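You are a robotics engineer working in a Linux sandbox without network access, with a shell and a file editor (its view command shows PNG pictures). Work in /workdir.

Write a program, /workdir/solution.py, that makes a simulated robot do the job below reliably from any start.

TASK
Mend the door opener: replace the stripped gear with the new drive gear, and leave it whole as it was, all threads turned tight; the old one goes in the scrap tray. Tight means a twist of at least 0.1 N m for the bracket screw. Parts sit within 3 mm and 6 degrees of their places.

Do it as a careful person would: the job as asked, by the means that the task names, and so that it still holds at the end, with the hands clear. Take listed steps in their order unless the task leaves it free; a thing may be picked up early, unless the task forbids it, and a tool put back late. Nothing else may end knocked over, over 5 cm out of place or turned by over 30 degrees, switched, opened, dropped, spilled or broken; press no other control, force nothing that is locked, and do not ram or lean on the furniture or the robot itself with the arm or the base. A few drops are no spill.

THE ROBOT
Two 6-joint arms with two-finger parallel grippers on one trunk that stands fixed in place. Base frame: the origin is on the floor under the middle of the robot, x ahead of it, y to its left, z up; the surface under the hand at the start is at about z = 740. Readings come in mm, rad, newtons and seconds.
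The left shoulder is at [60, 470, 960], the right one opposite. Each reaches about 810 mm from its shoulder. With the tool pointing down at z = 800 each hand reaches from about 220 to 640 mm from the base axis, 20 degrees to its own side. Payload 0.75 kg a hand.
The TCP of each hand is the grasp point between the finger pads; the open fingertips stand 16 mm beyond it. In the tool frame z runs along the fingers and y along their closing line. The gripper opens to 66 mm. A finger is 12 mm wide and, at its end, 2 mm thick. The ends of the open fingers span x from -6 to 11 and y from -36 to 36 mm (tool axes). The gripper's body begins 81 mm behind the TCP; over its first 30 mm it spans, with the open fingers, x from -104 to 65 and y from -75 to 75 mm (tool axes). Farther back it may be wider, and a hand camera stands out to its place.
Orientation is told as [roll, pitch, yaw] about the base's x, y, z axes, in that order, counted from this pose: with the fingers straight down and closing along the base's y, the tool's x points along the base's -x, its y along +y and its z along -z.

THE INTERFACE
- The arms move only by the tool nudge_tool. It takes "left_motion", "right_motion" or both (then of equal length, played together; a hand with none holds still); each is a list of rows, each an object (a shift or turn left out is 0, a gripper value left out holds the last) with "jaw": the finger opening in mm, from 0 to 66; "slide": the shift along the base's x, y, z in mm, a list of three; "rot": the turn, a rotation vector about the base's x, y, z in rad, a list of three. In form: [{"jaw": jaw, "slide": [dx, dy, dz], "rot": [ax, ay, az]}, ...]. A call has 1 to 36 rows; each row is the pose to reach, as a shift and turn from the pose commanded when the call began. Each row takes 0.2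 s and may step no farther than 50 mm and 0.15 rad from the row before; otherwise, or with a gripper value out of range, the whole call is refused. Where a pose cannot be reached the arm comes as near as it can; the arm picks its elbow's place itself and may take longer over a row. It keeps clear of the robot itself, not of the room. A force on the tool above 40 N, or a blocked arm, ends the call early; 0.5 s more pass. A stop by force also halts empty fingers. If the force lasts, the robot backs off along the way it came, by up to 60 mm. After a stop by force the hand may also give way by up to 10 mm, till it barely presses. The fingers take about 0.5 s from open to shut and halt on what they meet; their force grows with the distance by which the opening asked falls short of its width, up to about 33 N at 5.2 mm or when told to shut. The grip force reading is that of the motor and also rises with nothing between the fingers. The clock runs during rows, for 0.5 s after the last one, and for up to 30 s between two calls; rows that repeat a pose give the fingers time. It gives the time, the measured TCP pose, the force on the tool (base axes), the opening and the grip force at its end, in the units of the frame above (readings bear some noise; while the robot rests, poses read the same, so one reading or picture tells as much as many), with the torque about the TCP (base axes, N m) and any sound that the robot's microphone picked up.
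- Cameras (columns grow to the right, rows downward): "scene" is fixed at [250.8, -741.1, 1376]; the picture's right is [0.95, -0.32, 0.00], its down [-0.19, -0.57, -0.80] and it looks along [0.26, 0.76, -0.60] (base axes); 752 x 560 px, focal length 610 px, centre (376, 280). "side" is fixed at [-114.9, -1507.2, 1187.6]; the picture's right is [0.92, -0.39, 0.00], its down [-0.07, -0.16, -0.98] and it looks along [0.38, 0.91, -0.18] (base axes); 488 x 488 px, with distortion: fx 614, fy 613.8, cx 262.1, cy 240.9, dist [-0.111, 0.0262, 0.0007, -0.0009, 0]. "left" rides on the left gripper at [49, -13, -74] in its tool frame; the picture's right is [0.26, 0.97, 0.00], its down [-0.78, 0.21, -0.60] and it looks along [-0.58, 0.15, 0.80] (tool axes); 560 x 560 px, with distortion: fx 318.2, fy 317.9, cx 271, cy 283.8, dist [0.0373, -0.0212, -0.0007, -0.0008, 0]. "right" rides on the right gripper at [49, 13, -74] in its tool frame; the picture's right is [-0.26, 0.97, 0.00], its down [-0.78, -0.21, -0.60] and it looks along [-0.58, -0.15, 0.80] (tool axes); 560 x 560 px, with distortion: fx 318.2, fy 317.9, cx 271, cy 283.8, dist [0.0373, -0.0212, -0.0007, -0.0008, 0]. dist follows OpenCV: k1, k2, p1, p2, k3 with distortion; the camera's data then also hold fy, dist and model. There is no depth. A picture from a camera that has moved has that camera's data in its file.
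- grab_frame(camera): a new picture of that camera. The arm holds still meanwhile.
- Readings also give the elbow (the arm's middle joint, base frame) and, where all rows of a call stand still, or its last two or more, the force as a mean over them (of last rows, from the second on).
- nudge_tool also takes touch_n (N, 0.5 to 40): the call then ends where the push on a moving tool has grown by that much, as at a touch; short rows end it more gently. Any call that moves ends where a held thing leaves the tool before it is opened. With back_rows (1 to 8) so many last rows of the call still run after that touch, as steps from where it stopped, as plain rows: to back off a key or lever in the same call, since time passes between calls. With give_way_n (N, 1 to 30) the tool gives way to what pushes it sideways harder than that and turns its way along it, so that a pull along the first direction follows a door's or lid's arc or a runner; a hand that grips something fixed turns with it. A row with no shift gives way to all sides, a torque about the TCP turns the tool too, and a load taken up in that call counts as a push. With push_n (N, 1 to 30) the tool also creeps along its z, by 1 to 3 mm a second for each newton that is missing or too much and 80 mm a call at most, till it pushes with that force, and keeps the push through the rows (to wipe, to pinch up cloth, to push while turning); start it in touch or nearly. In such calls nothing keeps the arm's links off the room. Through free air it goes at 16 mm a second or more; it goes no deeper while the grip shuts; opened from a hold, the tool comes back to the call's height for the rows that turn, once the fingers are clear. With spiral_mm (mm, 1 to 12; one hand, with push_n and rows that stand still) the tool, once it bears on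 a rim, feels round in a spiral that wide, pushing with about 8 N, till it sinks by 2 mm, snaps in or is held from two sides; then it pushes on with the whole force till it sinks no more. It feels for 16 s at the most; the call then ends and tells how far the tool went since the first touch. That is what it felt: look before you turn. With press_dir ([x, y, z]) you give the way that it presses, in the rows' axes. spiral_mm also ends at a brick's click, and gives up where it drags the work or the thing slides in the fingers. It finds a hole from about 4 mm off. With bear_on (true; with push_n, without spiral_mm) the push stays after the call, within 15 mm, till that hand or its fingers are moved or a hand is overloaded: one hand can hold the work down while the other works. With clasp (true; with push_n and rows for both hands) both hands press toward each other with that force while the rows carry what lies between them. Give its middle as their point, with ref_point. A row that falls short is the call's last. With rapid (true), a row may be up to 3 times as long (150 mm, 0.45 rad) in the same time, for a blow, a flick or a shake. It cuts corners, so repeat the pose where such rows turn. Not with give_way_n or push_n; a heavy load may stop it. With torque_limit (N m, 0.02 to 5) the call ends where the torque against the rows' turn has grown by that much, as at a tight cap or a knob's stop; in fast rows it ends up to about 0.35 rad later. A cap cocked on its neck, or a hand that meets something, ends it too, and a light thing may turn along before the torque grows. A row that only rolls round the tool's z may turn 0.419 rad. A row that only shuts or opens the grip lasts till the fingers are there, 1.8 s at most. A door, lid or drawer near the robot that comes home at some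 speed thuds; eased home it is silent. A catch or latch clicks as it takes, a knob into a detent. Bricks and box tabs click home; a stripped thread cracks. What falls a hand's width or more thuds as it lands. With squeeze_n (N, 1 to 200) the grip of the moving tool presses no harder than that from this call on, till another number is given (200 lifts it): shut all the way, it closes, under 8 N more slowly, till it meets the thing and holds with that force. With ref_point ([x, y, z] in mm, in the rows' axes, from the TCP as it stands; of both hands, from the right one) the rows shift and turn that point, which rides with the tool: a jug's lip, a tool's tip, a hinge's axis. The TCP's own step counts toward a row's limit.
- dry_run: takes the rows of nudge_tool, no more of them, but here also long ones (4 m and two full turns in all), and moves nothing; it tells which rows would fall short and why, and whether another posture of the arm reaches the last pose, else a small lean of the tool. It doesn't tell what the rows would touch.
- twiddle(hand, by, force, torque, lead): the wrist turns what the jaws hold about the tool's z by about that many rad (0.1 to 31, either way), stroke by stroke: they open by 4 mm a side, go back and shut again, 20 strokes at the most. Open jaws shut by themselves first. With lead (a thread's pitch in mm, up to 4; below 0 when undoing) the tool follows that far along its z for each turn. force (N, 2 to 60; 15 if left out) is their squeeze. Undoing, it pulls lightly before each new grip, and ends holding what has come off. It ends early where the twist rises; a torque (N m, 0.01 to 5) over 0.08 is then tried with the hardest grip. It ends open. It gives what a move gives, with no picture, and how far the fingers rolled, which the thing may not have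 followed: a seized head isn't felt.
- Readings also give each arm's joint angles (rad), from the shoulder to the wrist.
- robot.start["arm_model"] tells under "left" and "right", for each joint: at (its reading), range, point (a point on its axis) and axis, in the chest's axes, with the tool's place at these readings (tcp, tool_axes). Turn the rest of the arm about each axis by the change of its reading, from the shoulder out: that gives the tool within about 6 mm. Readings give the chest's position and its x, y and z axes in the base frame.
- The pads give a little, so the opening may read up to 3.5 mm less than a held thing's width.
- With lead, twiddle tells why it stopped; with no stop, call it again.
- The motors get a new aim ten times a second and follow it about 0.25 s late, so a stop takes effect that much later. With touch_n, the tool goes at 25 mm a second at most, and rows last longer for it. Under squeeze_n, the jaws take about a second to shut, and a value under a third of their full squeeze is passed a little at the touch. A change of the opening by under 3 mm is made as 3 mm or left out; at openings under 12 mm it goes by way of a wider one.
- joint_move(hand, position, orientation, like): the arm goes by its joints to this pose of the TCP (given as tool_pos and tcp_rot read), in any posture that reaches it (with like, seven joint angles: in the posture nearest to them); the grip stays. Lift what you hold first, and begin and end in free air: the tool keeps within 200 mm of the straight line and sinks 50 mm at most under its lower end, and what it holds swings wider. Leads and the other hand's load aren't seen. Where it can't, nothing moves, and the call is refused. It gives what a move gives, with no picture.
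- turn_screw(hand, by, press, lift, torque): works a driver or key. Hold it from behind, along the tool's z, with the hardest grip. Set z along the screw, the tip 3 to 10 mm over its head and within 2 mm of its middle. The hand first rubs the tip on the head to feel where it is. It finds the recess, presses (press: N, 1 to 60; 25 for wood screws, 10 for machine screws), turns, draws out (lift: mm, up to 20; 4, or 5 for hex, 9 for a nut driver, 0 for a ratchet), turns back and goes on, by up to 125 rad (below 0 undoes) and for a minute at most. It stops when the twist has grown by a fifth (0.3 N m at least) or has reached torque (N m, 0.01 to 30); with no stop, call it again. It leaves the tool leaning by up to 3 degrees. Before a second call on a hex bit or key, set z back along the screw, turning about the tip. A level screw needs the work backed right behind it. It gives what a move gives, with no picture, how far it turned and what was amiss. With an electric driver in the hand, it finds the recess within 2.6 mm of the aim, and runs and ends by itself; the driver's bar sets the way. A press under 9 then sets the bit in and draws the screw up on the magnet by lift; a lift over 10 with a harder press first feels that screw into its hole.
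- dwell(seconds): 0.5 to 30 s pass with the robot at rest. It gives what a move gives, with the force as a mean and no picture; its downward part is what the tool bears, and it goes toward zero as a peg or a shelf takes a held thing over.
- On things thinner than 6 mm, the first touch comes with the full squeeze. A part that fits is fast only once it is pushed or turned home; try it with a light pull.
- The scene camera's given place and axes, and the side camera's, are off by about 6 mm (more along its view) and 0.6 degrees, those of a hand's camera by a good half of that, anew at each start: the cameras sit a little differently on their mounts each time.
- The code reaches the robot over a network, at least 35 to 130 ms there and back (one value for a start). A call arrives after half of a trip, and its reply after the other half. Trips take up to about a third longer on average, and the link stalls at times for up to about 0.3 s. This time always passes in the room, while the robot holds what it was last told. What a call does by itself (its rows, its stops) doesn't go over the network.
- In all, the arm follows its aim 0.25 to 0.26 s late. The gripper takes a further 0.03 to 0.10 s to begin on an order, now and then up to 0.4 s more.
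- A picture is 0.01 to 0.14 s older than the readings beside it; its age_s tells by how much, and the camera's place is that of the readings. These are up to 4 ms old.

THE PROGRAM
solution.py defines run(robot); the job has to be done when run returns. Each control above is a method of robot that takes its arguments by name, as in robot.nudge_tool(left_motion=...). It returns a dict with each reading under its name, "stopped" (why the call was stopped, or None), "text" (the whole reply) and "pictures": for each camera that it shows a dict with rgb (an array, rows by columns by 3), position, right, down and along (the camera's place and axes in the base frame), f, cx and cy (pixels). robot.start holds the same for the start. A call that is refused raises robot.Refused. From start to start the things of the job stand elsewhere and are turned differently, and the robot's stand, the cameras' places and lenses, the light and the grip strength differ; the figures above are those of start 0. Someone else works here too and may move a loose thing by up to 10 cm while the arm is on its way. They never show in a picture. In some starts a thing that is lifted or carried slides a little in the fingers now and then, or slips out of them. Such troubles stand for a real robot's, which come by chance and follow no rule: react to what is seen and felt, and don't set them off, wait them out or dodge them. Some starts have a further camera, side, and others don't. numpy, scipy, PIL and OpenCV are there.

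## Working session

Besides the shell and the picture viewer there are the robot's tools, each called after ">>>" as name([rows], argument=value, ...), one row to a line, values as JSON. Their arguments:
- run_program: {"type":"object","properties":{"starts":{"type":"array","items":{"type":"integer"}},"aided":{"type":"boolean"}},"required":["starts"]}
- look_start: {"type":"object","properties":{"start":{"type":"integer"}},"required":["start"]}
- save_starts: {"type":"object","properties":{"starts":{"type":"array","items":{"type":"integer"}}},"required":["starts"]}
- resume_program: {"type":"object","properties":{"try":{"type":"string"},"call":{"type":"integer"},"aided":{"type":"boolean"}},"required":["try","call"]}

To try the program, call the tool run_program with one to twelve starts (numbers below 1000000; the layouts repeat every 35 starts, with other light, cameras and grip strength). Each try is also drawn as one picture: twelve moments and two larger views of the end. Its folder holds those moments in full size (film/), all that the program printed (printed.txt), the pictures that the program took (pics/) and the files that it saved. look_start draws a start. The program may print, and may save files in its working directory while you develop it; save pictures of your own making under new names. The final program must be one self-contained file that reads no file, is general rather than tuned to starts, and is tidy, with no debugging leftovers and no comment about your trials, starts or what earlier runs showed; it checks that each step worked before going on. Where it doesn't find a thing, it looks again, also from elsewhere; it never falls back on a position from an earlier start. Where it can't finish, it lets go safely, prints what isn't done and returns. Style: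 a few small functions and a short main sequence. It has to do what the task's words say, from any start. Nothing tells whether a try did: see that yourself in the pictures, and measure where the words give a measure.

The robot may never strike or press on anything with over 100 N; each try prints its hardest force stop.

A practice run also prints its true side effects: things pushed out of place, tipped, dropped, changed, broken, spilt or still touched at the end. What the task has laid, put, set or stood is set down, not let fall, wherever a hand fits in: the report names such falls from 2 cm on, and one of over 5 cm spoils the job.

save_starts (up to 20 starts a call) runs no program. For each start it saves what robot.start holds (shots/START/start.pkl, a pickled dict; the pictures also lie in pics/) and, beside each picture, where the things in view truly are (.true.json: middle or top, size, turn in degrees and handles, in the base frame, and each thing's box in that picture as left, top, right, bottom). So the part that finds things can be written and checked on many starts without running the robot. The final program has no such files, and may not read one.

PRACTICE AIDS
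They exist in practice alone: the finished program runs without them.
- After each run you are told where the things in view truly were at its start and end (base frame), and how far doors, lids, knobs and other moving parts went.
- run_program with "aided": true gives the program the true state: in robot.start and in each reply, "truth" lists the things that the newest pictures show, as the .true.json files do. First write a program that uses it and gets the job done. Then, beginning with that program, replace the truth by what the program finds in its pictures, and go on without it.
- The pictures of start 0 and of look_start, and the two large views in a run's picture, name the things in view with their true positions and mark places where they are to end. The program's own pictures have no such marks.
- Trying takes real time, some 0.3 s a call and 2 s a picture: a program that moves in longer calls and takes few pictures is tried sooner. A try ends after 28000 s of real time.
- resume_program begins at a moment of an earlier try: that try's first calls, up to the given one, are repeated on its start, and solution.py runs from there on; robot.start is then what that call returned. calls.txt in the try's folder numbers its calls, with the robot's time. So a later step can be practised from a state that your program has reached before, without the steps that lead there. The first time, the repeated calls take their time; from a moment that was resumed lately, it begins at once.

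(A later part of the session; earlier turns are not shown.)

View /workdir/dev/a.png

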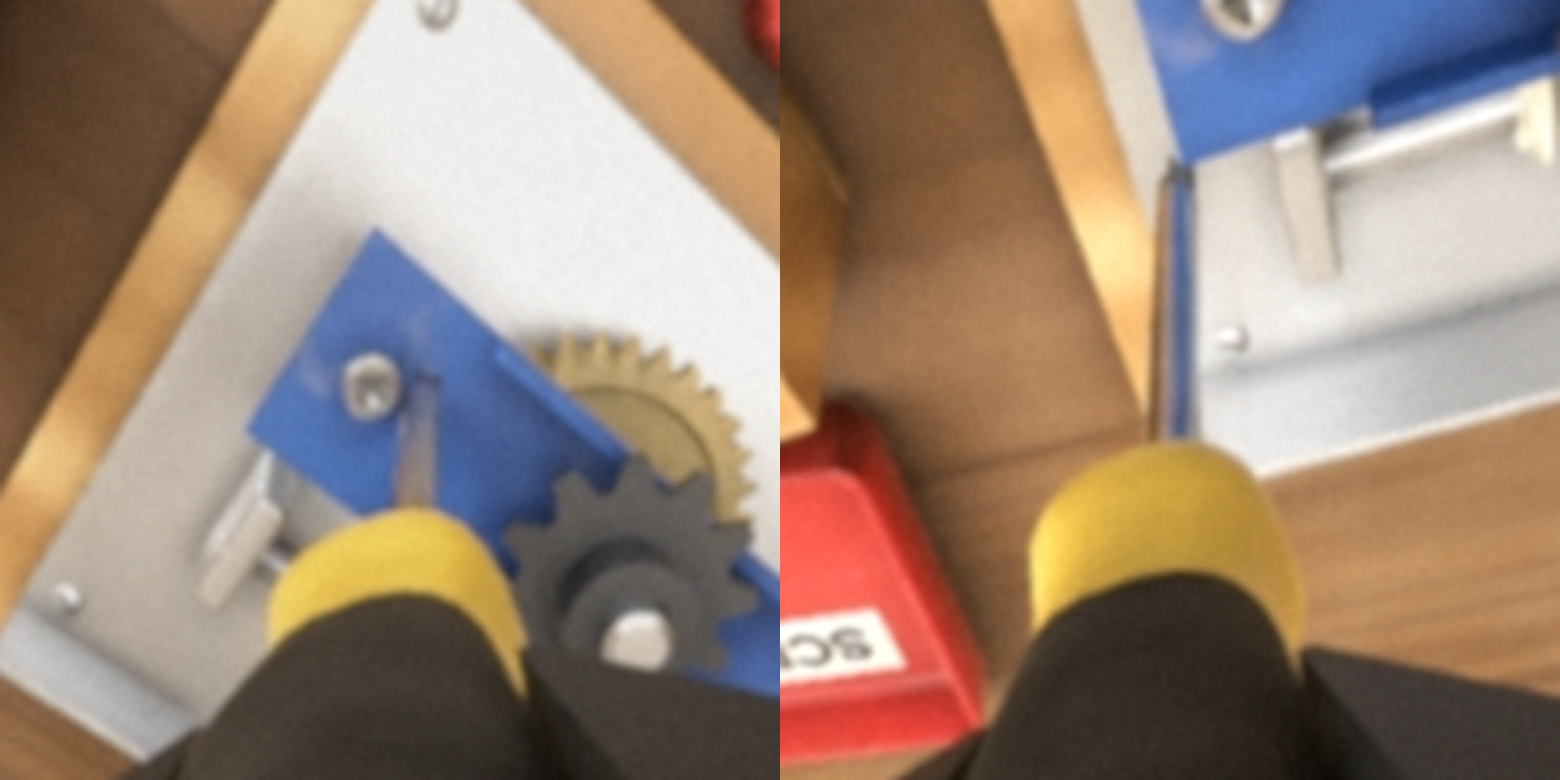

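```bash
cd /workdir; ls; ls dev runs; wc -l dev/*.py; cat dev/core.py
```

```text
dev
pics
runs
shots
solution.py
start0
dev:
a.png
b.png
ba0.py
ba1.py
core.py
e1.py
e10.py
e11.py
e12.py
e13.py
e2.py
e3.py
e4.py
e5.py
e6.py
e7.py
e8.py
e9.py
f0.py
f1.py
f2.py
fits.pkl
harness.py
k1.py
kin.py
last.py
mk.py
plot.py
s1.png
s2.png
s3.png
sid.py
util.py
vis.py
x.py
xlib.py

runs:
003_start5
004_start5
005_start13
005_start24
006_start5
007_start5
008_start5
009_start5
010_start5
011_start5
012_start5
013_start5
014_start5
015_start5
016_start5
017_start5
018_start5
019_start5
020_start5
021_start5
022_start5
023_start5
   31 dev/ba0.py
   76 dev/ba1.py
  407 dev/core.py
   17 dev/e1.py
   15 dev/e10.py
   25 dev/e11.py
   20 dev/e12.py
   14 dev/e13.py
   20 dev/e2.py
   25 dev/e3.py
   15 dev/e4.py
   16 dev/e5.py
   17 dev/e6.py
   23 dev/e7.py
    7 dev/e8.py
    8 dev/e9.py
   22 dev/f0.py
   32 dev/f1.py
   49 dev/f2.py
   38 dev/harness.py
   22 dev/k1.py
   22 dev/kin.py
   11 dev/last.py
    8 dev/mk.py
   14 dev/plot.py
   20 dev/sid.py
   19 dev/util.py
  111 dev/vis.py
   53 dev/x.py
   44 dev/xlib.py
 1201 total
import pickle
import cv2
import numpy as np
from numpy.linalg import inv, norm
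from scipy.spatial.transform import Rotation
np.set_printoptions(precision=2, suppress=True, linewidth=200)

DOWN = np.diag([-1., 1., -1.])
BLUE, RED, WOOD = np.array([-1., 0, 1]), np.array([1., -1, 0]), np.array([.8, .4, -.7])
LIGHT = np.ones(3) / 3
UP = np.array([0., 0, 1])


def turn(v):
    return Rotation.from_rotvec(v).as_matrix()


def turn_of(R):
    return Rotation.from_matrix(R).as_rotvec()


def pose(p=(0, 0, 0), R=np.eye(3)):
    T = np.eye(4)
    T[:3, :3], T[:3, 3] = R, p
    return T


def apply(T, P):
    return np.asarray(P, float) @ T[:3, :3].T + T[:3, 3]


def gap_to(A, B):
    """Shift and turn that take pose A to pose B."""
    return np.r_[B[:3, 3] - A[:3, 3], turn_of(B[:3, :3] @ A[:3, :3].T)]


def moved(T, d):
    return pose(T[:3, 3] + d[:3], turn(d[3:]) @ T[:3, :3])


def raised(T, dz):
    return pose(UP * dz) @ T


class View:
    def __init__(self, pic, T=None):
        self.rgb = np.asarray(pic['rgb'], np.float32)
        self.img = cv2.GaussianBlur(self.rgb, (0, 0), 0.8)
        self.f = np.array([pic['f'], pic.get('fy', pic['f'])])
        self.c = np.array([pic['cx'], pic['cy']]) - 0.5
        self.dist = np.array(pic.get('dist', np.zeros(5)), float)
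        axes = turn(turn_of(np.array([pic['right'], pic['down'], pic['along']]).T))
        self.T = pose(pic['position'], axes) if T is None else T
        self.hidden = np.zeros(self.rgb.shape[:2], np.uint8)

    def project(self, P):
        q = (P - self.T[:3, 3]) @ self.T[:3, :3]
        x, y = np.moveaxis(q[..., :2] / np.maximum(q[..., 2:], 1.), -1, 0)
        k1, k2, p1, p2, _ = self.dist
        r = np.minimum(x * x + y * y, 2.)
        g = 1 + k1 * r + k2 * r * r
        return self.c + self.f * np.stack([x * g + 2 * p1 * x * y + p2 * (r + 2 * x * x),
                                           y * g + 2 * p2 * x * y + p1 * (r + 2 * y * y)], -1)

    def ray(self, u):
        K = np.array([[self.f[0], 0, self.c[0]], [0, self.f[1], self.c[1]], [0, 0, 1]])
        x = cv2.undistortPoints(np.array(u, float).reshape(-1, 1, 2), K, self.dist).reshape(np.shape(u))
        return np.concatenate([x, np.ones_like(x[..., :1])], -1) @ self.T[:3, :3].T

    def on_plane(self, u, z):
        d = self.ray(u)
        return self.T[:3, 3] + d * (z - self.T[2, 3]) / d[..., 2:]

    def colour(self, u):
        m = np.asarray(u, np.float32).reshape(-1, u.shape[-2], 2)
        return cv2.remap(self.img, m[..., 0], m[..., 1], cv2.INTER_LINEAR,
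                         borderMode=cv2.BORDER_REPLICATE).reshape(*u.shape[:-1], 3)

    def shows(self, u):
        h, w = self.hidden.shape
        x, y = np.clip(u[..., 0], 0, w - 1).astype(int), np.clip(u[..., 1], 0, h - 1).astype(int)
        return (x > 3) & (x < w - 4) & (y > 3) & (y < h - 4) & (self.hidden[y, x] == 0)

    def hide(self, P, margin=4):
        hull = cv2.convexHull(np.clip(self.project(P), -3000, 3000).astype(np.int32))
        cv2.fillConvexPoly(self.hidden, hull, 1)
        cv2.polylines(self.hidden, [hull], True, 1, 2 * margin + 1)


def line(a, b, out, cue, drop=0., step=5.):
    a, b = np.array(a, float), np.array(b, float)
    n = max(2, int(norm(b - a) / step))
    return np.hstack([a + np.outer((np.arange(n) + .5) / n, b - a),
                      np.tile(np.r_[(b - a) / norm(b - a), out, cue, drop], (n, 1))])


def ring(r, z, cue, drop=0., n=24, at=(0, 0)):
    a = np.arange(n) * 2 * np.pi / n
    out = np.stack([np.cos(a), np.sin(a), 0 * a], 1)
    return np.hstack([out * r + [*at, z], np.cross(UP, out), out, np.tile(np.r_[cue, drop], (n, 1))])


def box(x0, x1, y0, y1, z, cue, drop=0., step=5.):
    return np.vstack([line((x, y0, z), (x, y1, z), (s, 0, 0), cue, drop, step) for x, s in ((x0, -1), (x1, 1))]
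                     + [line((x0, y, z), (x1, y, z), (0, s, 0), cue, drop, step) for y, s in ((y0, -1), (y1, 1))])


def placed(E, T):
    return np.hstack([apply(T, E[:, :3]), E[:, 3:6] @ T[:3, :3].T, E[:, 6:9] @ T[:3, :3].T, E[:, 9:]])


def lay(view, E, T):
    P = E[:, :3].copy()
    P[:, 2] -= E[:, 12] * (np.sum((apply(inv(T), view.T[:3, 3]) - P) * E[:, 6:9], 1) > 0)
    u, along, out = (view.project(apply(T, P + d)) for d in (0, E[:, 3:6] * .1, E[:, 6:9] * .1))
    n = (along - u)[:, ::-1] * [1, -1]
    n *= (np.sign(np.sum(n * (out - u), 1)) / (norm(n, axis=1) + 1e-9))[:, None]
    return P, u, n


def match(view, E, u, n, reach, least):
    d = np.arange(-reach - 2, reach + 2.01, .5)
    probe = u[:, None] + d[:, None] * n[:, None]
    side = (n[:, ::-1] * [1, -1])[:, None]
    c = sum(np.einsum('ndk,nk->nd', view.colour(probe + k * side), E[:, 9:12]) for k in (-1.5, 0, 1.5)) / 3
    s, d = (c[:, :-6] - c[:, 6:]) * view.shows(probe[:, 3:-3]), d[3:-3]
    a, b, c, d = s[:, :-2], s[:, 1:-1], s[:, 2:], d[1:-1]
    peak = (b >= a) & (b >= c) & (a > 0) & (c > 0) & (b > least)
    best = np.arange(len(s)), np.argmax(peak * b * np.exp(-.35 * (d / reach) ** 2), 1)
    a, b, c = a[best], b[best], c[best]
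    return d[best[1]] + .25 * (a - c) / np.minimum(a - 2 * b + c, -1e-6), peak[best] * np.minimum(b / (3 * least), 1)


def fit(view, E, T0, pivot, cov, first=None, reaches=(10, 7, 5, 3, 2, 2), least=7):
    T = T0 if first is None else first
    local, prior = apply(inv(T0), pivot), inv(cov)
    for reach in reaches:
        P, u, n = lay(view, E, T)
        seen = view.shows(u)
        if seen.sum() < 6:
            return T0, 0., cov
        P, u, n = P[seen], u[seen], n[seen]
        off, w = match(view, E[seen], u, n, reach, least)
        goal = u + off[:, None] * n
        for scale in (reach / 2, reach / 3, reach / 4):
            X, c = apply(T, P), apply(T, local)
            u = view.project(X)
            r = np.sum((goal - u) * n, 1)
            g = np.stack([np.sum((view.project(X + e * .1) - u) * n, 1) * 10 for e in np.eye(3)], 1)
            J, W = np.hstack([g, np.cross(X - c, g)]), .5 * w / (1 + (r / max(scale, .6)) ** 2) ** 2
            H = J.T @ (J * W[:, None]) + prior
            d = np.linalg.solve(H, J.T @ (W * r) - prior @ np.r_[c - pivot, gap_to(T0, T)[3:]])
            T = pose(c + d[:3], turn(d[3:])) @ pose(-c) @ T
    crowd = ((n @ n.T) ** 8).sum(1) + 10
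    return T, np.average((w > 0) & (abs(r) < 1.2), weights=1 / crowd), inv(H)


def sweep(view, E, T, span, step=3, count=3):
    """The likeliest poses among those that T gives when it is swung about the camera."""
    _, u, n = lay(view, E, T)
    seen = view.shows(u)
    if seen.sum() < 6:
        return [T]
    g = np.arange(-span, span + 1, step)
    shifts = np.stack(np.meshgrid(g, g), -1).reshape(-1, 1, 2)
    at = u + shifts
    s = np.einsum('snk,nk->sn', view.colour(at - 4 * n) - view.colour(at + 4 * n), E[:, 9:12])
    score = (np.clip(s, -15, 40) * view.shows(at) / (((n @ n.T) ** 8 * seen).sum(1) + 10)).sum(1)
    mid, eye, poses = u[seen].mean(0), view.T[:3, 3], []
    for _ in range(count):
        best = shifts[np.argmax(score), 0]
        score[norm(shifts[:, 0] - best, axis=1) < 9] = -np.inf
        a, b = view.ray(mid), view.ray(mid + best)
        poses.append(pose(eye, turn(np.cross(a, b) / norm(a) / norm(b))) @ pose(-eye) @ T)
    return poses


def spread(*sigma):
    return np.diag(np.square(np.array(sigma, float)))


PLATE = np.vstack([
    line((-60.3, -90, 758), (-60.3, 200, 758), (-1, 0, 0), BLUE, 2),
    line((-60, -90.1, 758), (105, -90.1, 758), (0, -1, 0), BLUE, 2, 4),
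    line((-60, 200.9, 758), (105, 200.9, 758), (0, 1, 0), BLUE, 2, 4),
    line((105.1, -90, 788.7), (105.1, 120, 788.7), (1, 0, 0), BLUE),
    line((-75.5, -105, 753), (-75.5, 216, 753), (-1, 0, 0), WOOD, 0, 6),
    line((-75, -105.4, 753), (119, -105.4, 753), (0, -1, 0), WOOD, 0, 6),
    line((-75, 216.3, 753), (119, 216.3, 753), (0, 1, 0), WOOD, 0, 6)])
BRACKET = np.vstack([line((-20, s * 72, 815.5), (20, s * 72, 815.5), (0, s, 0), BLUE, 3.5, 2) for s in (-1, 1)]
                    + [line((t * 20, s * 44, 815.5), (t * 20, s * 70, 815.5), (t, 0, 0), BLUE, 3.5, 2)
                       for s in (-1, 1) for t in (-1, 1)])
HEADS = np.vstack([ring(5.4, 818.3, -BLUE, 0, 12, (0, s * 58)) for s in (-1, 1)])
CAP = ring(11.45, 859, RED, 17)


def finger_outline(gap):
    E = []
    for s in (-1, 1):
        near, far = np.array([8.9, s * (gap / 2 + 1.3), 16]), np.array([-1.2, s * gap / 2, 16])
        back, flank = np.array([-14.7, s * 4.1, -40]), np.array([4., s * 9.05, -20])
        E += [line(far + [1, 0, 0], far + [9, 0, 0], (0, -s, 0), -LIGHT, 0, .5),
              line(far + .05 * back, far + .9 * back, (0, -s, 0), -LIGHT, 0, 2.5),
              line(near + .1 * flank, near + .8 * flank, (1, 0, .5), -LIGHT, 0, 1.6)]
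    return np.vstack(E)


def finger_bulk(gap, s):
    return np.array([(x, s * (gap / 2 + y), z) for x, y, z in
                     ((-1.2, 0, 16), (8.9, 0, 16), (8.9, 1.5, 16), (-27, 7, -55), (17, 7, -55), (18, 24, -30), (-20, 40, -45))])


class Robot:
    """Keeps the newest readings."""
    def __init__(self, robot):
        self.robot, self.now, self.log, self.notes = robot, robot.start, [('start', {}, robot.start)], []

    def call(self, name, **kw):
        reply = getattr(self.robot, name)(**kw)
        if 'left_tool_pos' in reply:
            self.now = reply
        self.log.append((name, kw, reply))
        return reply

    def picture(self, camera):
        return self.call('grab_frame', camera=camera)['pictures'][camera]


class Arm:
    JOINTS = [0, 1, 3, 4, 5, 6]
    BAND = np.array([.003, .015, .003, .002, .002, .002])

    def __init__(self, bot, name, start):
        self.bot, self.name = bot, name
        model, chest = start['arm_model'][name], np.array(start['chest position'])
        self.q0, self.limits = np.array(model['at'])[self.JOINTS], np.array(model['range'])[self.JOINTS]
        self.points, axes = np.array(model['point'])[self.JOINTS] + chest, np.array(model['axis'])[self.JOINTS]
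        self.axes = axes / norm(axes, axis=1)[:, None]
        self.T0 = pose(model['tcp'] + chest, turn(turn_of(np.array(model['tool_axes']).T)))
        self.shoulder = self.points[1]
        self.mount = inv(self.reading(start)) @ View(start['pictures'][name]).T
        self.bias, self.doubt = np.zeros(9), spread(.02, .04, .04, .06, .05, .02, 10, 10, 4)
        self.sag, self.seen_at = np.array([0, .018, .006, 0, 0, 0]), self.joints()
        self.aim = self.reading_at(self.joints() - self.sag)

    def get(self, key):
        return np.array(self.bot.now[f'{self.name}_{key}'])

    def joints(self):
        return self.get('joint angles')[self.JOINTS]

    def reading(self, reply=None):
        reply = reply or self.bot.now
        return pose(reply[self.name + '_tool_pos'],
                    Rotation.from_euler('xyz', reply[self.name + '_tcp_rot']).as_matrix() @ DOWN)

    def forward(self, q):
        T, axes, points = np.eye(4), [], []
        for a, p, E in zip(self.axes, self.points, turn(self.axes * (q - self.q0)[:, None])):
            axes.append(T[:3, :3] @ a)
            points.append(apply(T, p))
            T = T @ pose(p - E @ p, E)
        T = T @ self.T0
        return T, np.vstack([np.cross(axes, T[:3, 3] - points).T, np.transpose(axes)])

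    def inverse(self, T, q):
        for _ in range(60):
            now, J = self.forward(q)
            d = np.linalg.solve(J, gap_to(now, T))
            q = q + d / max(1., abs(d).max() / .3)
            q[2] = max(q[2], .05)
            if abs(d).max() < 1e-5:
                return q
        return None

    def true(self, q=None):
        rest = inv(self.forward(self.joints())[0]) @ self.reading()
        return pose(self.bias[6:]) @ self.forward((self.joints() if q is None else q) + self.bias[:6])[0] @ rest

    def joints_for(self, T, guess=None):
        q = self.joints()
        rest = inv(self.forward(q)[0]) @ self.reading()
        out = self.inverse(pose(-self.bias[6:]) @ T @ inv(rest), (q if guess is None else guess) + self.bias[:6])
        return None if out is None else out - self.bias[:6]

    def view(self):
        view = View(self.bot.picture(self.name), self.true() @ self.mount)
        for s in (-1, 1):
            view.hide(apply(self.true(), finger_bulk(self.get('finger_gap'), s)))
        return view

    def calibrate(self):
        view, E = View(self.bot.picture(self.name), self.mount), finger_outline(self.get('finger_gap'))
        tip = np.array([0, 0, 10.])
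        T, good, _ = max((fit(view, E, np.eye(4), tip, spread(5, 5, 5, .005, .005, .005), pose(apply(T, tip) - tip), least=4)
                          for T in sweep(view, E, np.eye(4), 40, 2)), key=lambda f: f[1])
        print('calibrate', self.name, gap_to(np.eye(4), T), good)
        if good > .85:
            self.mount = inv(T) @ self.mount
        return good > .85

    def locate(self, E, where, view=None):
        """Correct the arm's bias from the outline E of a thing that is known to be at where."""
        view, q, tool = view or self.view(), self.joints(), self.true()
        drift = np.r_[np.full(6, .0005) + .012 * abs(q - self.seen_at)[[0, 1, 2, 2, 2, 5]] * [1, 1, 1, 1, 1, .2], .2, .2, .2]
        doubt = self.doubt + spread(*drift)
        H = np.hstack([self.forward(q + self.bias[:6])[1], np.eye(6)[:, :3]])
        S = H @ doubt @ H.T + spread(.1, .1, .1, .001, .001, .001)
        wide = np.sqrt(np.trace(S[:3, :3])) > 4
        fits = [fit(view, E, where, tool[:3, 3], S, T) for T in (sweep(view, E, where, 60, 3, 4) if wide else []) + [where]]
        T, good, C = max(fits, key=lambda f: f[1])
        target = where @ inv(T) @ tool
        d = gap_to(tool, target)
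        print('  locate', self.name, 'd', d[:3], np.degrees(d[3:]), 'good %.2f' % good, 'sd', np.sqrt(np.diag(C))[:3])
        if good < .45:
            return None
        K = doubt @ H.T @ inv(S)
        for _ in range(3):
            self.bias = self.bias + K @ gap_to(self.true(), target)
        self.doubt, self.seen_at = doubt - K @ (S - C) @ K.T, q
        view.T = self.true() @ self.mount
        self.bot.notes.append((len(self.bot.log) - 1, view.T, self.true()))
        return view

    def motors_at(self, A, guess):
        """The joint readings that go with the tool reading A."""
        rest = inv(self.forward(self.joints())[0]) @ self.reading()
        return self.inverse(A @ inv(rest), guess)

    def reading_at(self, q):
        return self.forward(q)[0] @ inv(self.forward(self.joints())[0]) @ self.reading()

    def sync(self):
        """Make the commanded pose known again."""
        self.aim = self.reading_at(self.joints() - self.sag)
        self.bot.call('joint_move', hand=self.name, position=self.aim[:3, 3].tolist(),
                      orientation=Rotation.from_matrix(self.aim[:3, :3] @ DOWN).as_euler('xyz').tolist(),
                      like=np.insert(self.joints(), 2, 0).tolist())

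    def send(self, steps, jaw=None, **options):
        rows = [dict(slide=d[:3].tolist(), rot=d[3:].tolist(), **({} if jaw is None else {'jaw': jaw})) for d in steps]
        reply = self.bot.call('nudge_tool', **{self.name + '_motion': rows}, **options)
        known = not reply['stopped'] and 'push_n' not in options
        self.aim = moved(self.aim, steps[-1]) if known else self.reading_at(self.joints() - self.sag)
        return reply

    def solve(self, T, q, shoulder=None):
        """Joint readings for the true pose T; with the shoulder given, the lean gives way."""
        goal = self.joints_for(T, q)
        if goal is None:
            raise RuntimeError('out of reach')
        if shoulder is not None:
            goal[1] = shoulder
            for _ in range(4):
                weight = np.array([1, 1, 1, 30, 30, 30.])
                J = np.delete(self.forward(goal + self.bias[:6])[1], 1, 1) * weight[:, None]
                goal += np.insert(np.linalg.lstsq(J, gap_to(self.true(goal), T) * weight, rcond=None)[0], 1, 0)
        return goal

    def go(self, T, speed=25., stiff=False, free=True, **options):
        """Move straight to the true pose T, leading each joint by its sag and friction."""
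        q, now = self.joints(), self.true()
        d = gap_to(now, T)
        n = int(max(1, np.ceil(norm(d[:3]) / speed), np.ceil(norm(d[3:]) / .11)))
        share = np.arange(1, n + 1) / n
        if n > 1:
            share = np.r_[share[:-1], 1 - .3 / n, 1 - .08 / n, 1]
        steps, last, way = [], q, np.zeros(6)
        for s in share:
            goal = self.solve(moved(now, d * s), last, q[1] if stiff else None)
            way = np.clip(way + (goal - last) / .004, -1, 1)
            steps.append(gap_to(self.aim, self.reading_at(goal - self.sag + self.BAND * way)))
            last = goal
        if n > 1:
            steps.insert(0, steps[0] * .5)
        reply = self.send(steps + steps[-1:], **options)
        if free and not reply['stopped']:
            off = self.joints() - self.motors_at(self.aim, self.joints())
            slid = (abs(way) == 1) & ((self.joints() - q) * way > .005)
            seen = np.where(slid, off + self.BAND * way, np.clip(self.sag, off - self.BAND, off + self.BAND))
            self.sag = self.sag + .3 * (seen - self.sag)
        return reply

    def settle(self, T, tolerance=.7, tries=5):
        for k in range(tries):
            d = gap_to(self.true(), T)
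            if norm(d[:3] * [1, 1, .6]) < tolerance and norm(d[3:]) < .025:
                break
            self.go(T, stiff=abs(self.solve(T, self.joints())[1] - self.joints()[1]) < .015)

    def roll(self, angle, wait=0, **options):
        n = int(np.ceil(abs(angle) / .4))
        return self.send([np.r_[0, 0, 0, self.aim[:3, 2] * angle * k / n] for k in [0] * wait + list(range(1, n + 1))], **options)

    def jaw(self, gap, rows=2, **options):
        return self.send([np.zeros(6)] * rows, gap, **options)

    def show(self, tag=''):
        T = self.true()
        print(tag, 't', self.bot.now['clock'], 'true', T[:3, 3], 'tilt', np.degrees(T[:2, 2]), 'F', self.get('ft_force'), 'M', self.get('moment'),
              'gap', self.get('finger_gap'), self.get('gripper_force'), 'stop', self.bot.now['stopped'])


def upright(p, yaw):
    return pose(p, turn(UP * yaw) @ DOWN)
```

```bash
cd /workdir/dev; cat harness.py x.py mk.py last.py util.py vis.py plot.py
```

```text
def run(robot):
    import base64, copy, traceback
    bot = Robot(robot)
    bot.states = {}
    if STATE:
        st = pickle.loads(base64.b64decode(STATE))
        arms = []
        for d in st['arms']:
            a = Arm.__new__(Arm); a.__dict__.update(d); a.bot = bot; arms.append(a)
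        bot.first, bot.mem = st['call'], st['mem']
        if 'left_tool_pos' not in bot.now:
            bot.now = st['now']
    else:
        arms, bot.first, bot.mem = [Arm(bot, n, robot.start) for n in ('left', 'right')], 0, {}
    plain = bot.call

    def keep():
        k = bot.first + len(bot.log) - 1
        bot.states[k] = dict(call=k, mem=copy.deepcopy(bot.mem), now={k: v for k, v in bot.now.items() if k != 'pictures'},
                             arms=[copy.deepcopy({k: v for k, v in a.__dict__.items() if k != 'bot'}) for a in arms])

    def call(name, **kw):
        keep()
        return plain(name, **kw)
    bot.call = call
    bot.mark = lambda s='': print('## call', bot.first + len(bot.log) - 1, s)
    try:
        main(bot, *arms)
    except Exception:
        print(traceback.format_exc()[-900:])
    finally:
        keep()
        bot.mark('end')
        pickle.dump(bot.log, open('log.pkl', 'wb'))
        pickle.dump(bot.notes, open('notes.pkl', 'wb'))
        pickle.dump(bot.states, open('states.pkl', 'wb'))
def say(r):
    t = [l for l in r['text'].split('\n') if not l.startswith(('left_', 'right_', 'chest', 'clock', 'left joints', 'right joints'))]
    print('   >' * bool(t), ' | '.join(t)[:600])


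def rel(arm, d, n=1, rot=(0, 0, 0), hold=1, **kw):
    rows = [np.r_[d, rot] * (k + 1.) / n for k in range(n)]
    return arm.send(rows + rows[-1:] * hold, **kw)


def things(bot, *names):
    r = bot.call('grab_frame', camera='scene')
    for t in r.get('truth', []) if isinstance(r.get('truth'), list) else r.get('truth', {}).get('things', []):
        if any(n in t['name'] for n in names):
            print('   *', {k: v for k, v in t.items() if k not in ('box', 'size')})


def seen(arm, *names):
    r = arm.bot.call('grab_frame', camera=arm.name)
    print('   *', [(t['name'][:12], t.get('centre'), t['yaw'], t.get('tilt')) for t in r['truth'] if any(n in t['name'] for n in names)])


def reach(arm, T, E, W, up=30):
    arm.go(raised(T, up)); arm.locate(E, W); arm.settle(raised(T, up), 1, 2)
    arm.go(T, speed=8); arm.settle(T, 1, 3)


def screws(bot):
    r = bot.call('grab_frame', camera='scene')
    r2 = bot.call('grab_frame', camera='side')
    out = {}
    for t in r['truth'] + r2['truth']:
        if t['name'] == 'bracket screw':
            out[tuple(t['centre'])] = (t['yaw'], t['tilt'])
    return out


def spun(T, angle):
    return T @ pose(R=turn(UP * angle))


def stroke(arm, c, z, way, **kw):
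    """way -1 undoes"""
    def at(h):
        x = arm.true()[:3, 0]
        return upright(c + [0, 0, h], np.arctan2(-x[1], -x[0]))
    arm.jaw(21, 1)
    arm.go(at(z + 9), free=False)
    arm.roll(-way * 2.8 - arm.joints()[5]); a = arm.true()[:3, 3] - c
    arm.go(at(z), speed=5, free=False); b = arm.true()[:3, 3] - c; f = arm.get('ft_force')
    r = arm.roll(way * 2.8 - arm.joints()[5], wait=3, jaw=0, **kw)
    print(a, b, f, arm.true()[:3, 3] - c, arm.get('ft_force'), 'M', arm.get('moment')[2], 'gap', arm.get('finger_gap'), r['stopped'], end=' ')
    say(r)
import sys,pickle,base64,glob
e=sys.argv[1]; state=None
if len(sys.argv)>2:
    d=glob.glob(f'/workdir/runs/{int(sys.argv[2]):03d}_*')[0]
    S=pickle.load(open(d+'/states.pkl','rb')); k=int(sys.argv[3]) if len(sys.argv)>3 else max(S)
    state=base64.b64encode(pickle.dumps(S[k])).decode(); print(d,k)
src=''.join(open(f'/workdir/dev/{n}.py').read()+'\n\n' for n in ['core']+e.split('+')+['harness'])
open('/workdir/solution.py','w').write(src+f'\nSTATE = {state!r}\n')
import cv2,glob,sys
sys.path.insert(0,'/workdir/dev'); from util import sheet
a=sys.argv[1:]
d=sorted(glob.glob('/workdir/runs/*'))[-1] if a[0]=='-' else glob.glob(f'/workdir/runs/{int(a[0]):03d}_*')[0] if a[0].isdigit() else '/workdir/runs/'+a[0]
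fs=sorted(glob.glob(d+'/pics/*'+a[1].replace('all','')+'.png'),key=lambda f:int(f.split('/')[-1].split('_')[0]))
fs=eval('fs['+a[2]+']'); cols=int(a[3]); print([f.split('/')[-1] for f in fs])
ims=[cv2.imread(f) for f in fs]
if len(a)>5:
    x,y,w=map(int,a[5].split(',')); ims=[i[y:y+w,x:x+w] for i in ims]
if len(a)>4: ims=[cv2.resize(i,(int(a[4]),int(a[4])*i.shape[0]//i.shape[1]),interpolation=cv2.INTER_CUBIC if int(a[4])>i.shape[1] else cv2.INTER_AREA) for i in ims]
sheet(ims,cols,'/workdir/dev/a.png')
import json,pickle,numpy as np,cv2
def truth(s):
    th={}
    for c in ['scene','right','left','side']:
        try:
            for t in json.load(open(f'/workdir/shots/{s}/pics/000_{c}.true.json'))['things']:
                key=t['name']
                if key in th and th[key].get('centre')!=t.get('centre'): key=key+' b'
                th.setdefault(key,t)
        except FileNotFoundError: pass
    return th
def start(s): return pickle.load(open(f'/workdir/shots/{s}/start.pkl','rb'))
def sheet(ims,cols,path,size=None):
    if size: ims=[cv2.resize(i,size,interpolation=cv2.INTER_AREA) for i in ims]
    h=max(i.shape[0] for i in ims); w=max(i.shape[1] for i in ims)
    rows=(len(ims)+cols-1)//cols
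    out=np.zeros((rows*h,cols*w,3),np.uint8)
    for k,i in enumerate(ims): out[k//cols*h:k//cols*h+i.shape[0],k%cols*w:k%cols*w+i.shape[1]]=i
    cv2.imwrite(path,out)
import numpy as np, cv2
from scipy.spatial.transform import Rotation as Rot
from scipy.ndimage import map_coordinates
def pose(p=(0,0,0),R=np.eye(3)):
    T=np.eye(4); T[:3,:3]=R; T[:3,3]=p; return T
def ex(v): return Rot.from_rotvec(v).as_matrix()
def apply(T,P): return P@T[:3,:3].T+T[:3,3]
inv=np.linalg.inv
CUES=dict(warm=(1,0,-1),blue=(-1,0,1),red=(1,-1,0),bright=(.33,.34,.33),dark=(-.33,-.34,-.33),wood=(.8,.4,-.7),cool=(-1,0,1))
class View:
    def __init__(s,pic):
        s.rgb=np.asarray(pic['rgb'],np.float32)
        s.img=cv2.GaussianBlur(s.rgb,(0,0),0.8)
        s.f=np.array([pic['f'],pic.get('fy',pic['f'])]); s.c=np.array([pic['cx'],pic['cy']])-0.5
        s.dist=np.array(pic.get('dist',np.zeros(5)),float)
        s.T=pose(pic['position'],Rot.from_matrix(np.array([pic['right'],pic['down'],pic['along']]).T).as_matrix())
    def project(s,P):
        q=(P-s.T[:3,3])@s.T[:3,:3]; z=np.maximum(q[...,2],1.)
        x,y=q[...,0]/z,q[...,1]/z; k1,k2,p1,p2,_=s.dist
        r=np.minimum(x*x+y*y,2.); g=1+k1*r+k2*r*r
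        return np.stack([x*g+2*p1*x*y+p2*(r+2*x*x),y*g+p1*(r+2*y*y)+2*p2*x*y],-1)*s.f+s.c
    def ray(s,u):
        K=np.array([[s.f[0],0,s.c[0]],[0,s.f[1],s.c[1]],[0,0,1]])
        x=cv2.undistortPoints(np.array(u,float).reshape(-1,1,2),K,s.dist).reshape(np.shape(u))
        return np.concatenate([x,np.ones_like(x[...,:1])],-1)@s.T[:3,:3].T
    def on_plane(s,u,z):
        d=s.ray(u); return s.T[:3,3]+d*((z-s.T[2,3])/d[...,2:])
    def sample(s,u):
        u=np.asarray(u,np.float32); m=u.reshape(-1,u.shape[-2],2)
        return cv2.remap(s.img,m[...,0],m[...,1],cv2.INTER_LINEAR,borderMode=cv2.BORDER_REPLICATE).reshape(*u.shape[:-1],3)

# an edge table: one row a sample: point(3), tangent(3), outward(3), cue(3), drop
def line(a,b,out,cue,drop=0.,step=5.):
    a,b=np.array(a,float),np.array(b,float); L=np.linalg.norm(b-a); n=max(2,int(L/step))
    P=a+np.outer((np.arange(n)+.5)/n,b-a)
    return np.hstack([P,np.tile(np.r_[(b-a)/L,out,cue,drop],(n,1))])
def ring(x,y,z,r,cue,drop=0.,n=24):
    a=np.arange(n)*2*np.pi/n; o=np.stack([np.cos(a),np.sin(a),0*a],1)
    return np.hstack([o*r+[x,y,z],o[:,[1,0,2]]*[-1,1,0],o,np.tile(np.r_[cue,drop],(n,1))])
def rect(x0,x1,y0,y1,z,cue,drop=0.,step=5.):
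    return np.vstack([line((x0,y0,z),(x0,y1,z),(-1,0,0),cue,drop,step),line((x1,y0,z),(x1,y1,z),(1,0,0),cue,drop,step),
                      line((x0,y0,z),(x1,y0,z),(0,-1,0),cue,drop,step),line((x0,y1,z),(x1,y1,z),(0,1,0),cue,drop,step)])
def lay(view,E,T):
    """Outline points (in the thing's frame), their pixels and outward normals."""
    eye=apply(inv(T),view.T[:3,3]); P=E[:,:3].copy()
    P[:,2]-=E[:,12]*(np.sum((eye-P)*E[:,6:9],1)>0)
    u=view.project(apply(T,P)); t=view.project(apply(T,P+E[:,3:6]*.1))-u; o=view.project(apply(T,P+E[:,6:9]*.1))-u
    n=t[:,::-1]*[1,-1]; n/=np.linalg.norm(n,axis=1,keepdims=True)+1e-9
    n*=np.sign(np.sum(n*o,1))[:,None]
    return P,u,n
def inside(view,u,m=3):
    h,w=view.rgb.shape[:2]
    ok=(u[...,0]>m)&(u[...,0]<w-1-m)&(u[...,1]>m)&(u[...,1]<h-1-m)
    if getattr(view,'mask',None) is not None:
        ok&=view.mask[np.clip(u[...,1],0,h-1).astype(int),np.clip(u[...,0],0,w-1).astype(int)]==0
    return ok
def match(view,E,u,n,reach,least=8):
    d=np.arange(-reach-2,reach+2.01,.5); t=n[:,::-1]*[1,-1]
    line=u[:,None]+d[:,None]*n[:,None]
    c=sum(np.einsum('ndk,nk->nd',view.sample(line+k*t[:,None]),E[:,9:12]) for k in (-1.5,0,1.5))/3
    s=c[:,:-6]-c[:,6:]; d=d[3:-3]
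    s*=inside(view,line[:,3:-3])
    k=np.argmax(s*np.exp(-.5*(d/reach)**2*.7),1); i=np.arange(len(k))
    for _ in range(3):
        k=np.clip(k,1,len(d)-2); k=k+(s[i,k+1]>s[i,k])-(s[i,k-1]>np.maximum(s[i,k],s[i,k+1]))
    ok=(k>0)&(k<len(d)-1); k=np.clip(k,1,len(d)-2)
    a,b,c=s[i,k-1],s[i,k],s[i,k+1]
    ok&=(b>least)&(a>0)&(c>0)&(b>=a)&(b>=c)
    return d[k]+.25*(a-c)/np.minimum(a-2*b+c,-1e-6),ok*np.minimum(b/(3*least),1)
def fit(view,E,T0,pivot,sigma,reaches=(12,8,5,3,2,2),T=None,least=8):
    T=T0 if T is None else T; sigma=np.array(sigma,float); pivot=np.array(pivot,float)
    local=apply(inv(T0),pivot)
    for reach in reaches:
        P,u,n=lay(view,E,T); vis=inside(view,u)
        if vis.sum()<5: return T,0.,np.eye(6)*1e6
        P,u,n=P[vis],u[vis],n[vis]
        off,w=match(view,E[vis],u,n,reach,least); goal=u+off[:,None]*n
        for scale in (reach/2,reach/3,reach/4):
            X=apply(T,P); c=apply(T,local); u=view.project(X); r=np.sum((goal-u)*n,1)
            g=np.stack([np.sum((view.project(X+e*.1)-u)*n,1)*10 for e in np.eye(3)],1)
            J=np.hstack([g,np.cross(X-c,g)]); W=w/(1+(r/max(scale,.6))**2)**2
            x=np.r_[c-pivot,Rot.from_matrix(T[:3,:3]@T0[:3,:3].T).as_rotvec()]
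            H=J.T@(J*W[:,None])*.5+np.diag(sigma**-2)
            dx=np.linalg.solve(H,J.T@(W*r)*.5-x*sigma**-2)
            T=pose(c+dx[:3],ex(dx[3:]))@pose(-c)@T
    good=(w>0)&(abs(r)<1.2)
    return T,good.sum()/len(good),inv(H)
def sweep(view,E,T,span,step=3):
    """Turn the thing about the camera to where its outline agrees best with the picture."""
    P,u,n=lay(view,E,T); g=np.arange(-span,span+1,step)
    shift=np.stack(np.meshgrid(g,g),-1).reshape(-1,1,2); at=u+shift
    s=np.einsum('snk,nk->sn',view.sample(at-5*n)-view.sample(at+5*n),E[:,9:12])
    crowd=((n@n.T)**8*inside(view,u)).sum(1)+10
    score=(np.clip(s,-15,40)*inside(view,at)/crowd).sum(1)
    best=shift[np.argmax(score),0]
    mid=u[inside(view,u)].mean(0)
    a,b=view.ray(mid),view.ray(mid+best); w=np.cross(a,b)/np.linalg.norm(a)/np.linalg.norm(b)
    return pose(view.T[:3,3],ex(w))@pose(-view.T[:3,3])@T
def draw(view,ETs,f=2,colours=((0,255,0),(255,0,255),(0,255,255),(255,255,0))):
    im=cv2.resize(view.rgb[...,::-1].astype(np.uint8),None,fx=f,fy=f,interpolation=cv2.INTER_CUBIC)
    for (E,T),col in zip(ETs,colours*5):
        P,u,n=lay(view,E,T)
        for p in u[inside(view,u)]: cv2.circle(im,tuple(np.round(((p+.5)*f-.5)*16).astype(int)),14,col,-1,cv2.LINE_AA,4)
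    return im
def loadpics(run,cams=('left','right')):
    import pickle,glob
    log=pickle.load(open(glob.glob(f'/workdir/runs/{run}*/log.pkl')[0],'rb')); out=[]; last=None
    for i,(n,kw,r) in enumerate(log):
        if 'left_tool_pos' in r: last=r
        if n=='grab_frame' and kw['camera'] in cams: out.append((i,kw['camera'],r['pictures'][kw['camera']],last))
    return log,out
import cv2,numpy as np
COL=[(0,0,220),(0,160,0),(220,0,0),(0,160,200),(200,0,200),(160,160,0),(0,0,0)]
def plot(Y,w=800,h=300,title='',X=None,lim=None):
    Y=np.array(Y,float); Y=Y[:,None] if Y.ndim==1 else Y
    im=np.full((h,w,3),255,np.uint8); lo,hi=lim or (np.nanmin(Y),np.nanmax(Y)); hi+=1e-9
    X=np.arange(len(Y)) if X is None else np.array(X,float)
    fy=lambda y:(h-10-(np.array(y)-lo)/(hi-lo)*(h-30)); fx=40+(X-X.min())/(np.ptp(X)+1e-9)*(w-50)
    st=10**np.floor(np.log10((hi-lo)/3)); st*=5 if (hi-lo)/st>20 else 2 if (hi-lo)/st>10 else 1
    for v in np.arange(np.ceil(lo/st)*st,hi,st):
        y=int(fy(v)); cv2.line(im,(40,y),(w,y),(225,225,225)); cv2.putText(im,'%g'%round(v,6),(0,y+4),0,.35,(0,0,0))
    for k in range(Y.shape[1]):
        P=np.stack([fx,fy(Y[:,k])],1).astype(np.int32); cv2.polylines(im,[P],False,COL[k%7],1,cv2.LINE_AA)
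        for p in P: cv2.circle(im,tuple(int(v) for v in p),2,COL[k%7],-1)
    cv2.putText(im,title,(50,14),0,.5,(0,0,0)); return im
```

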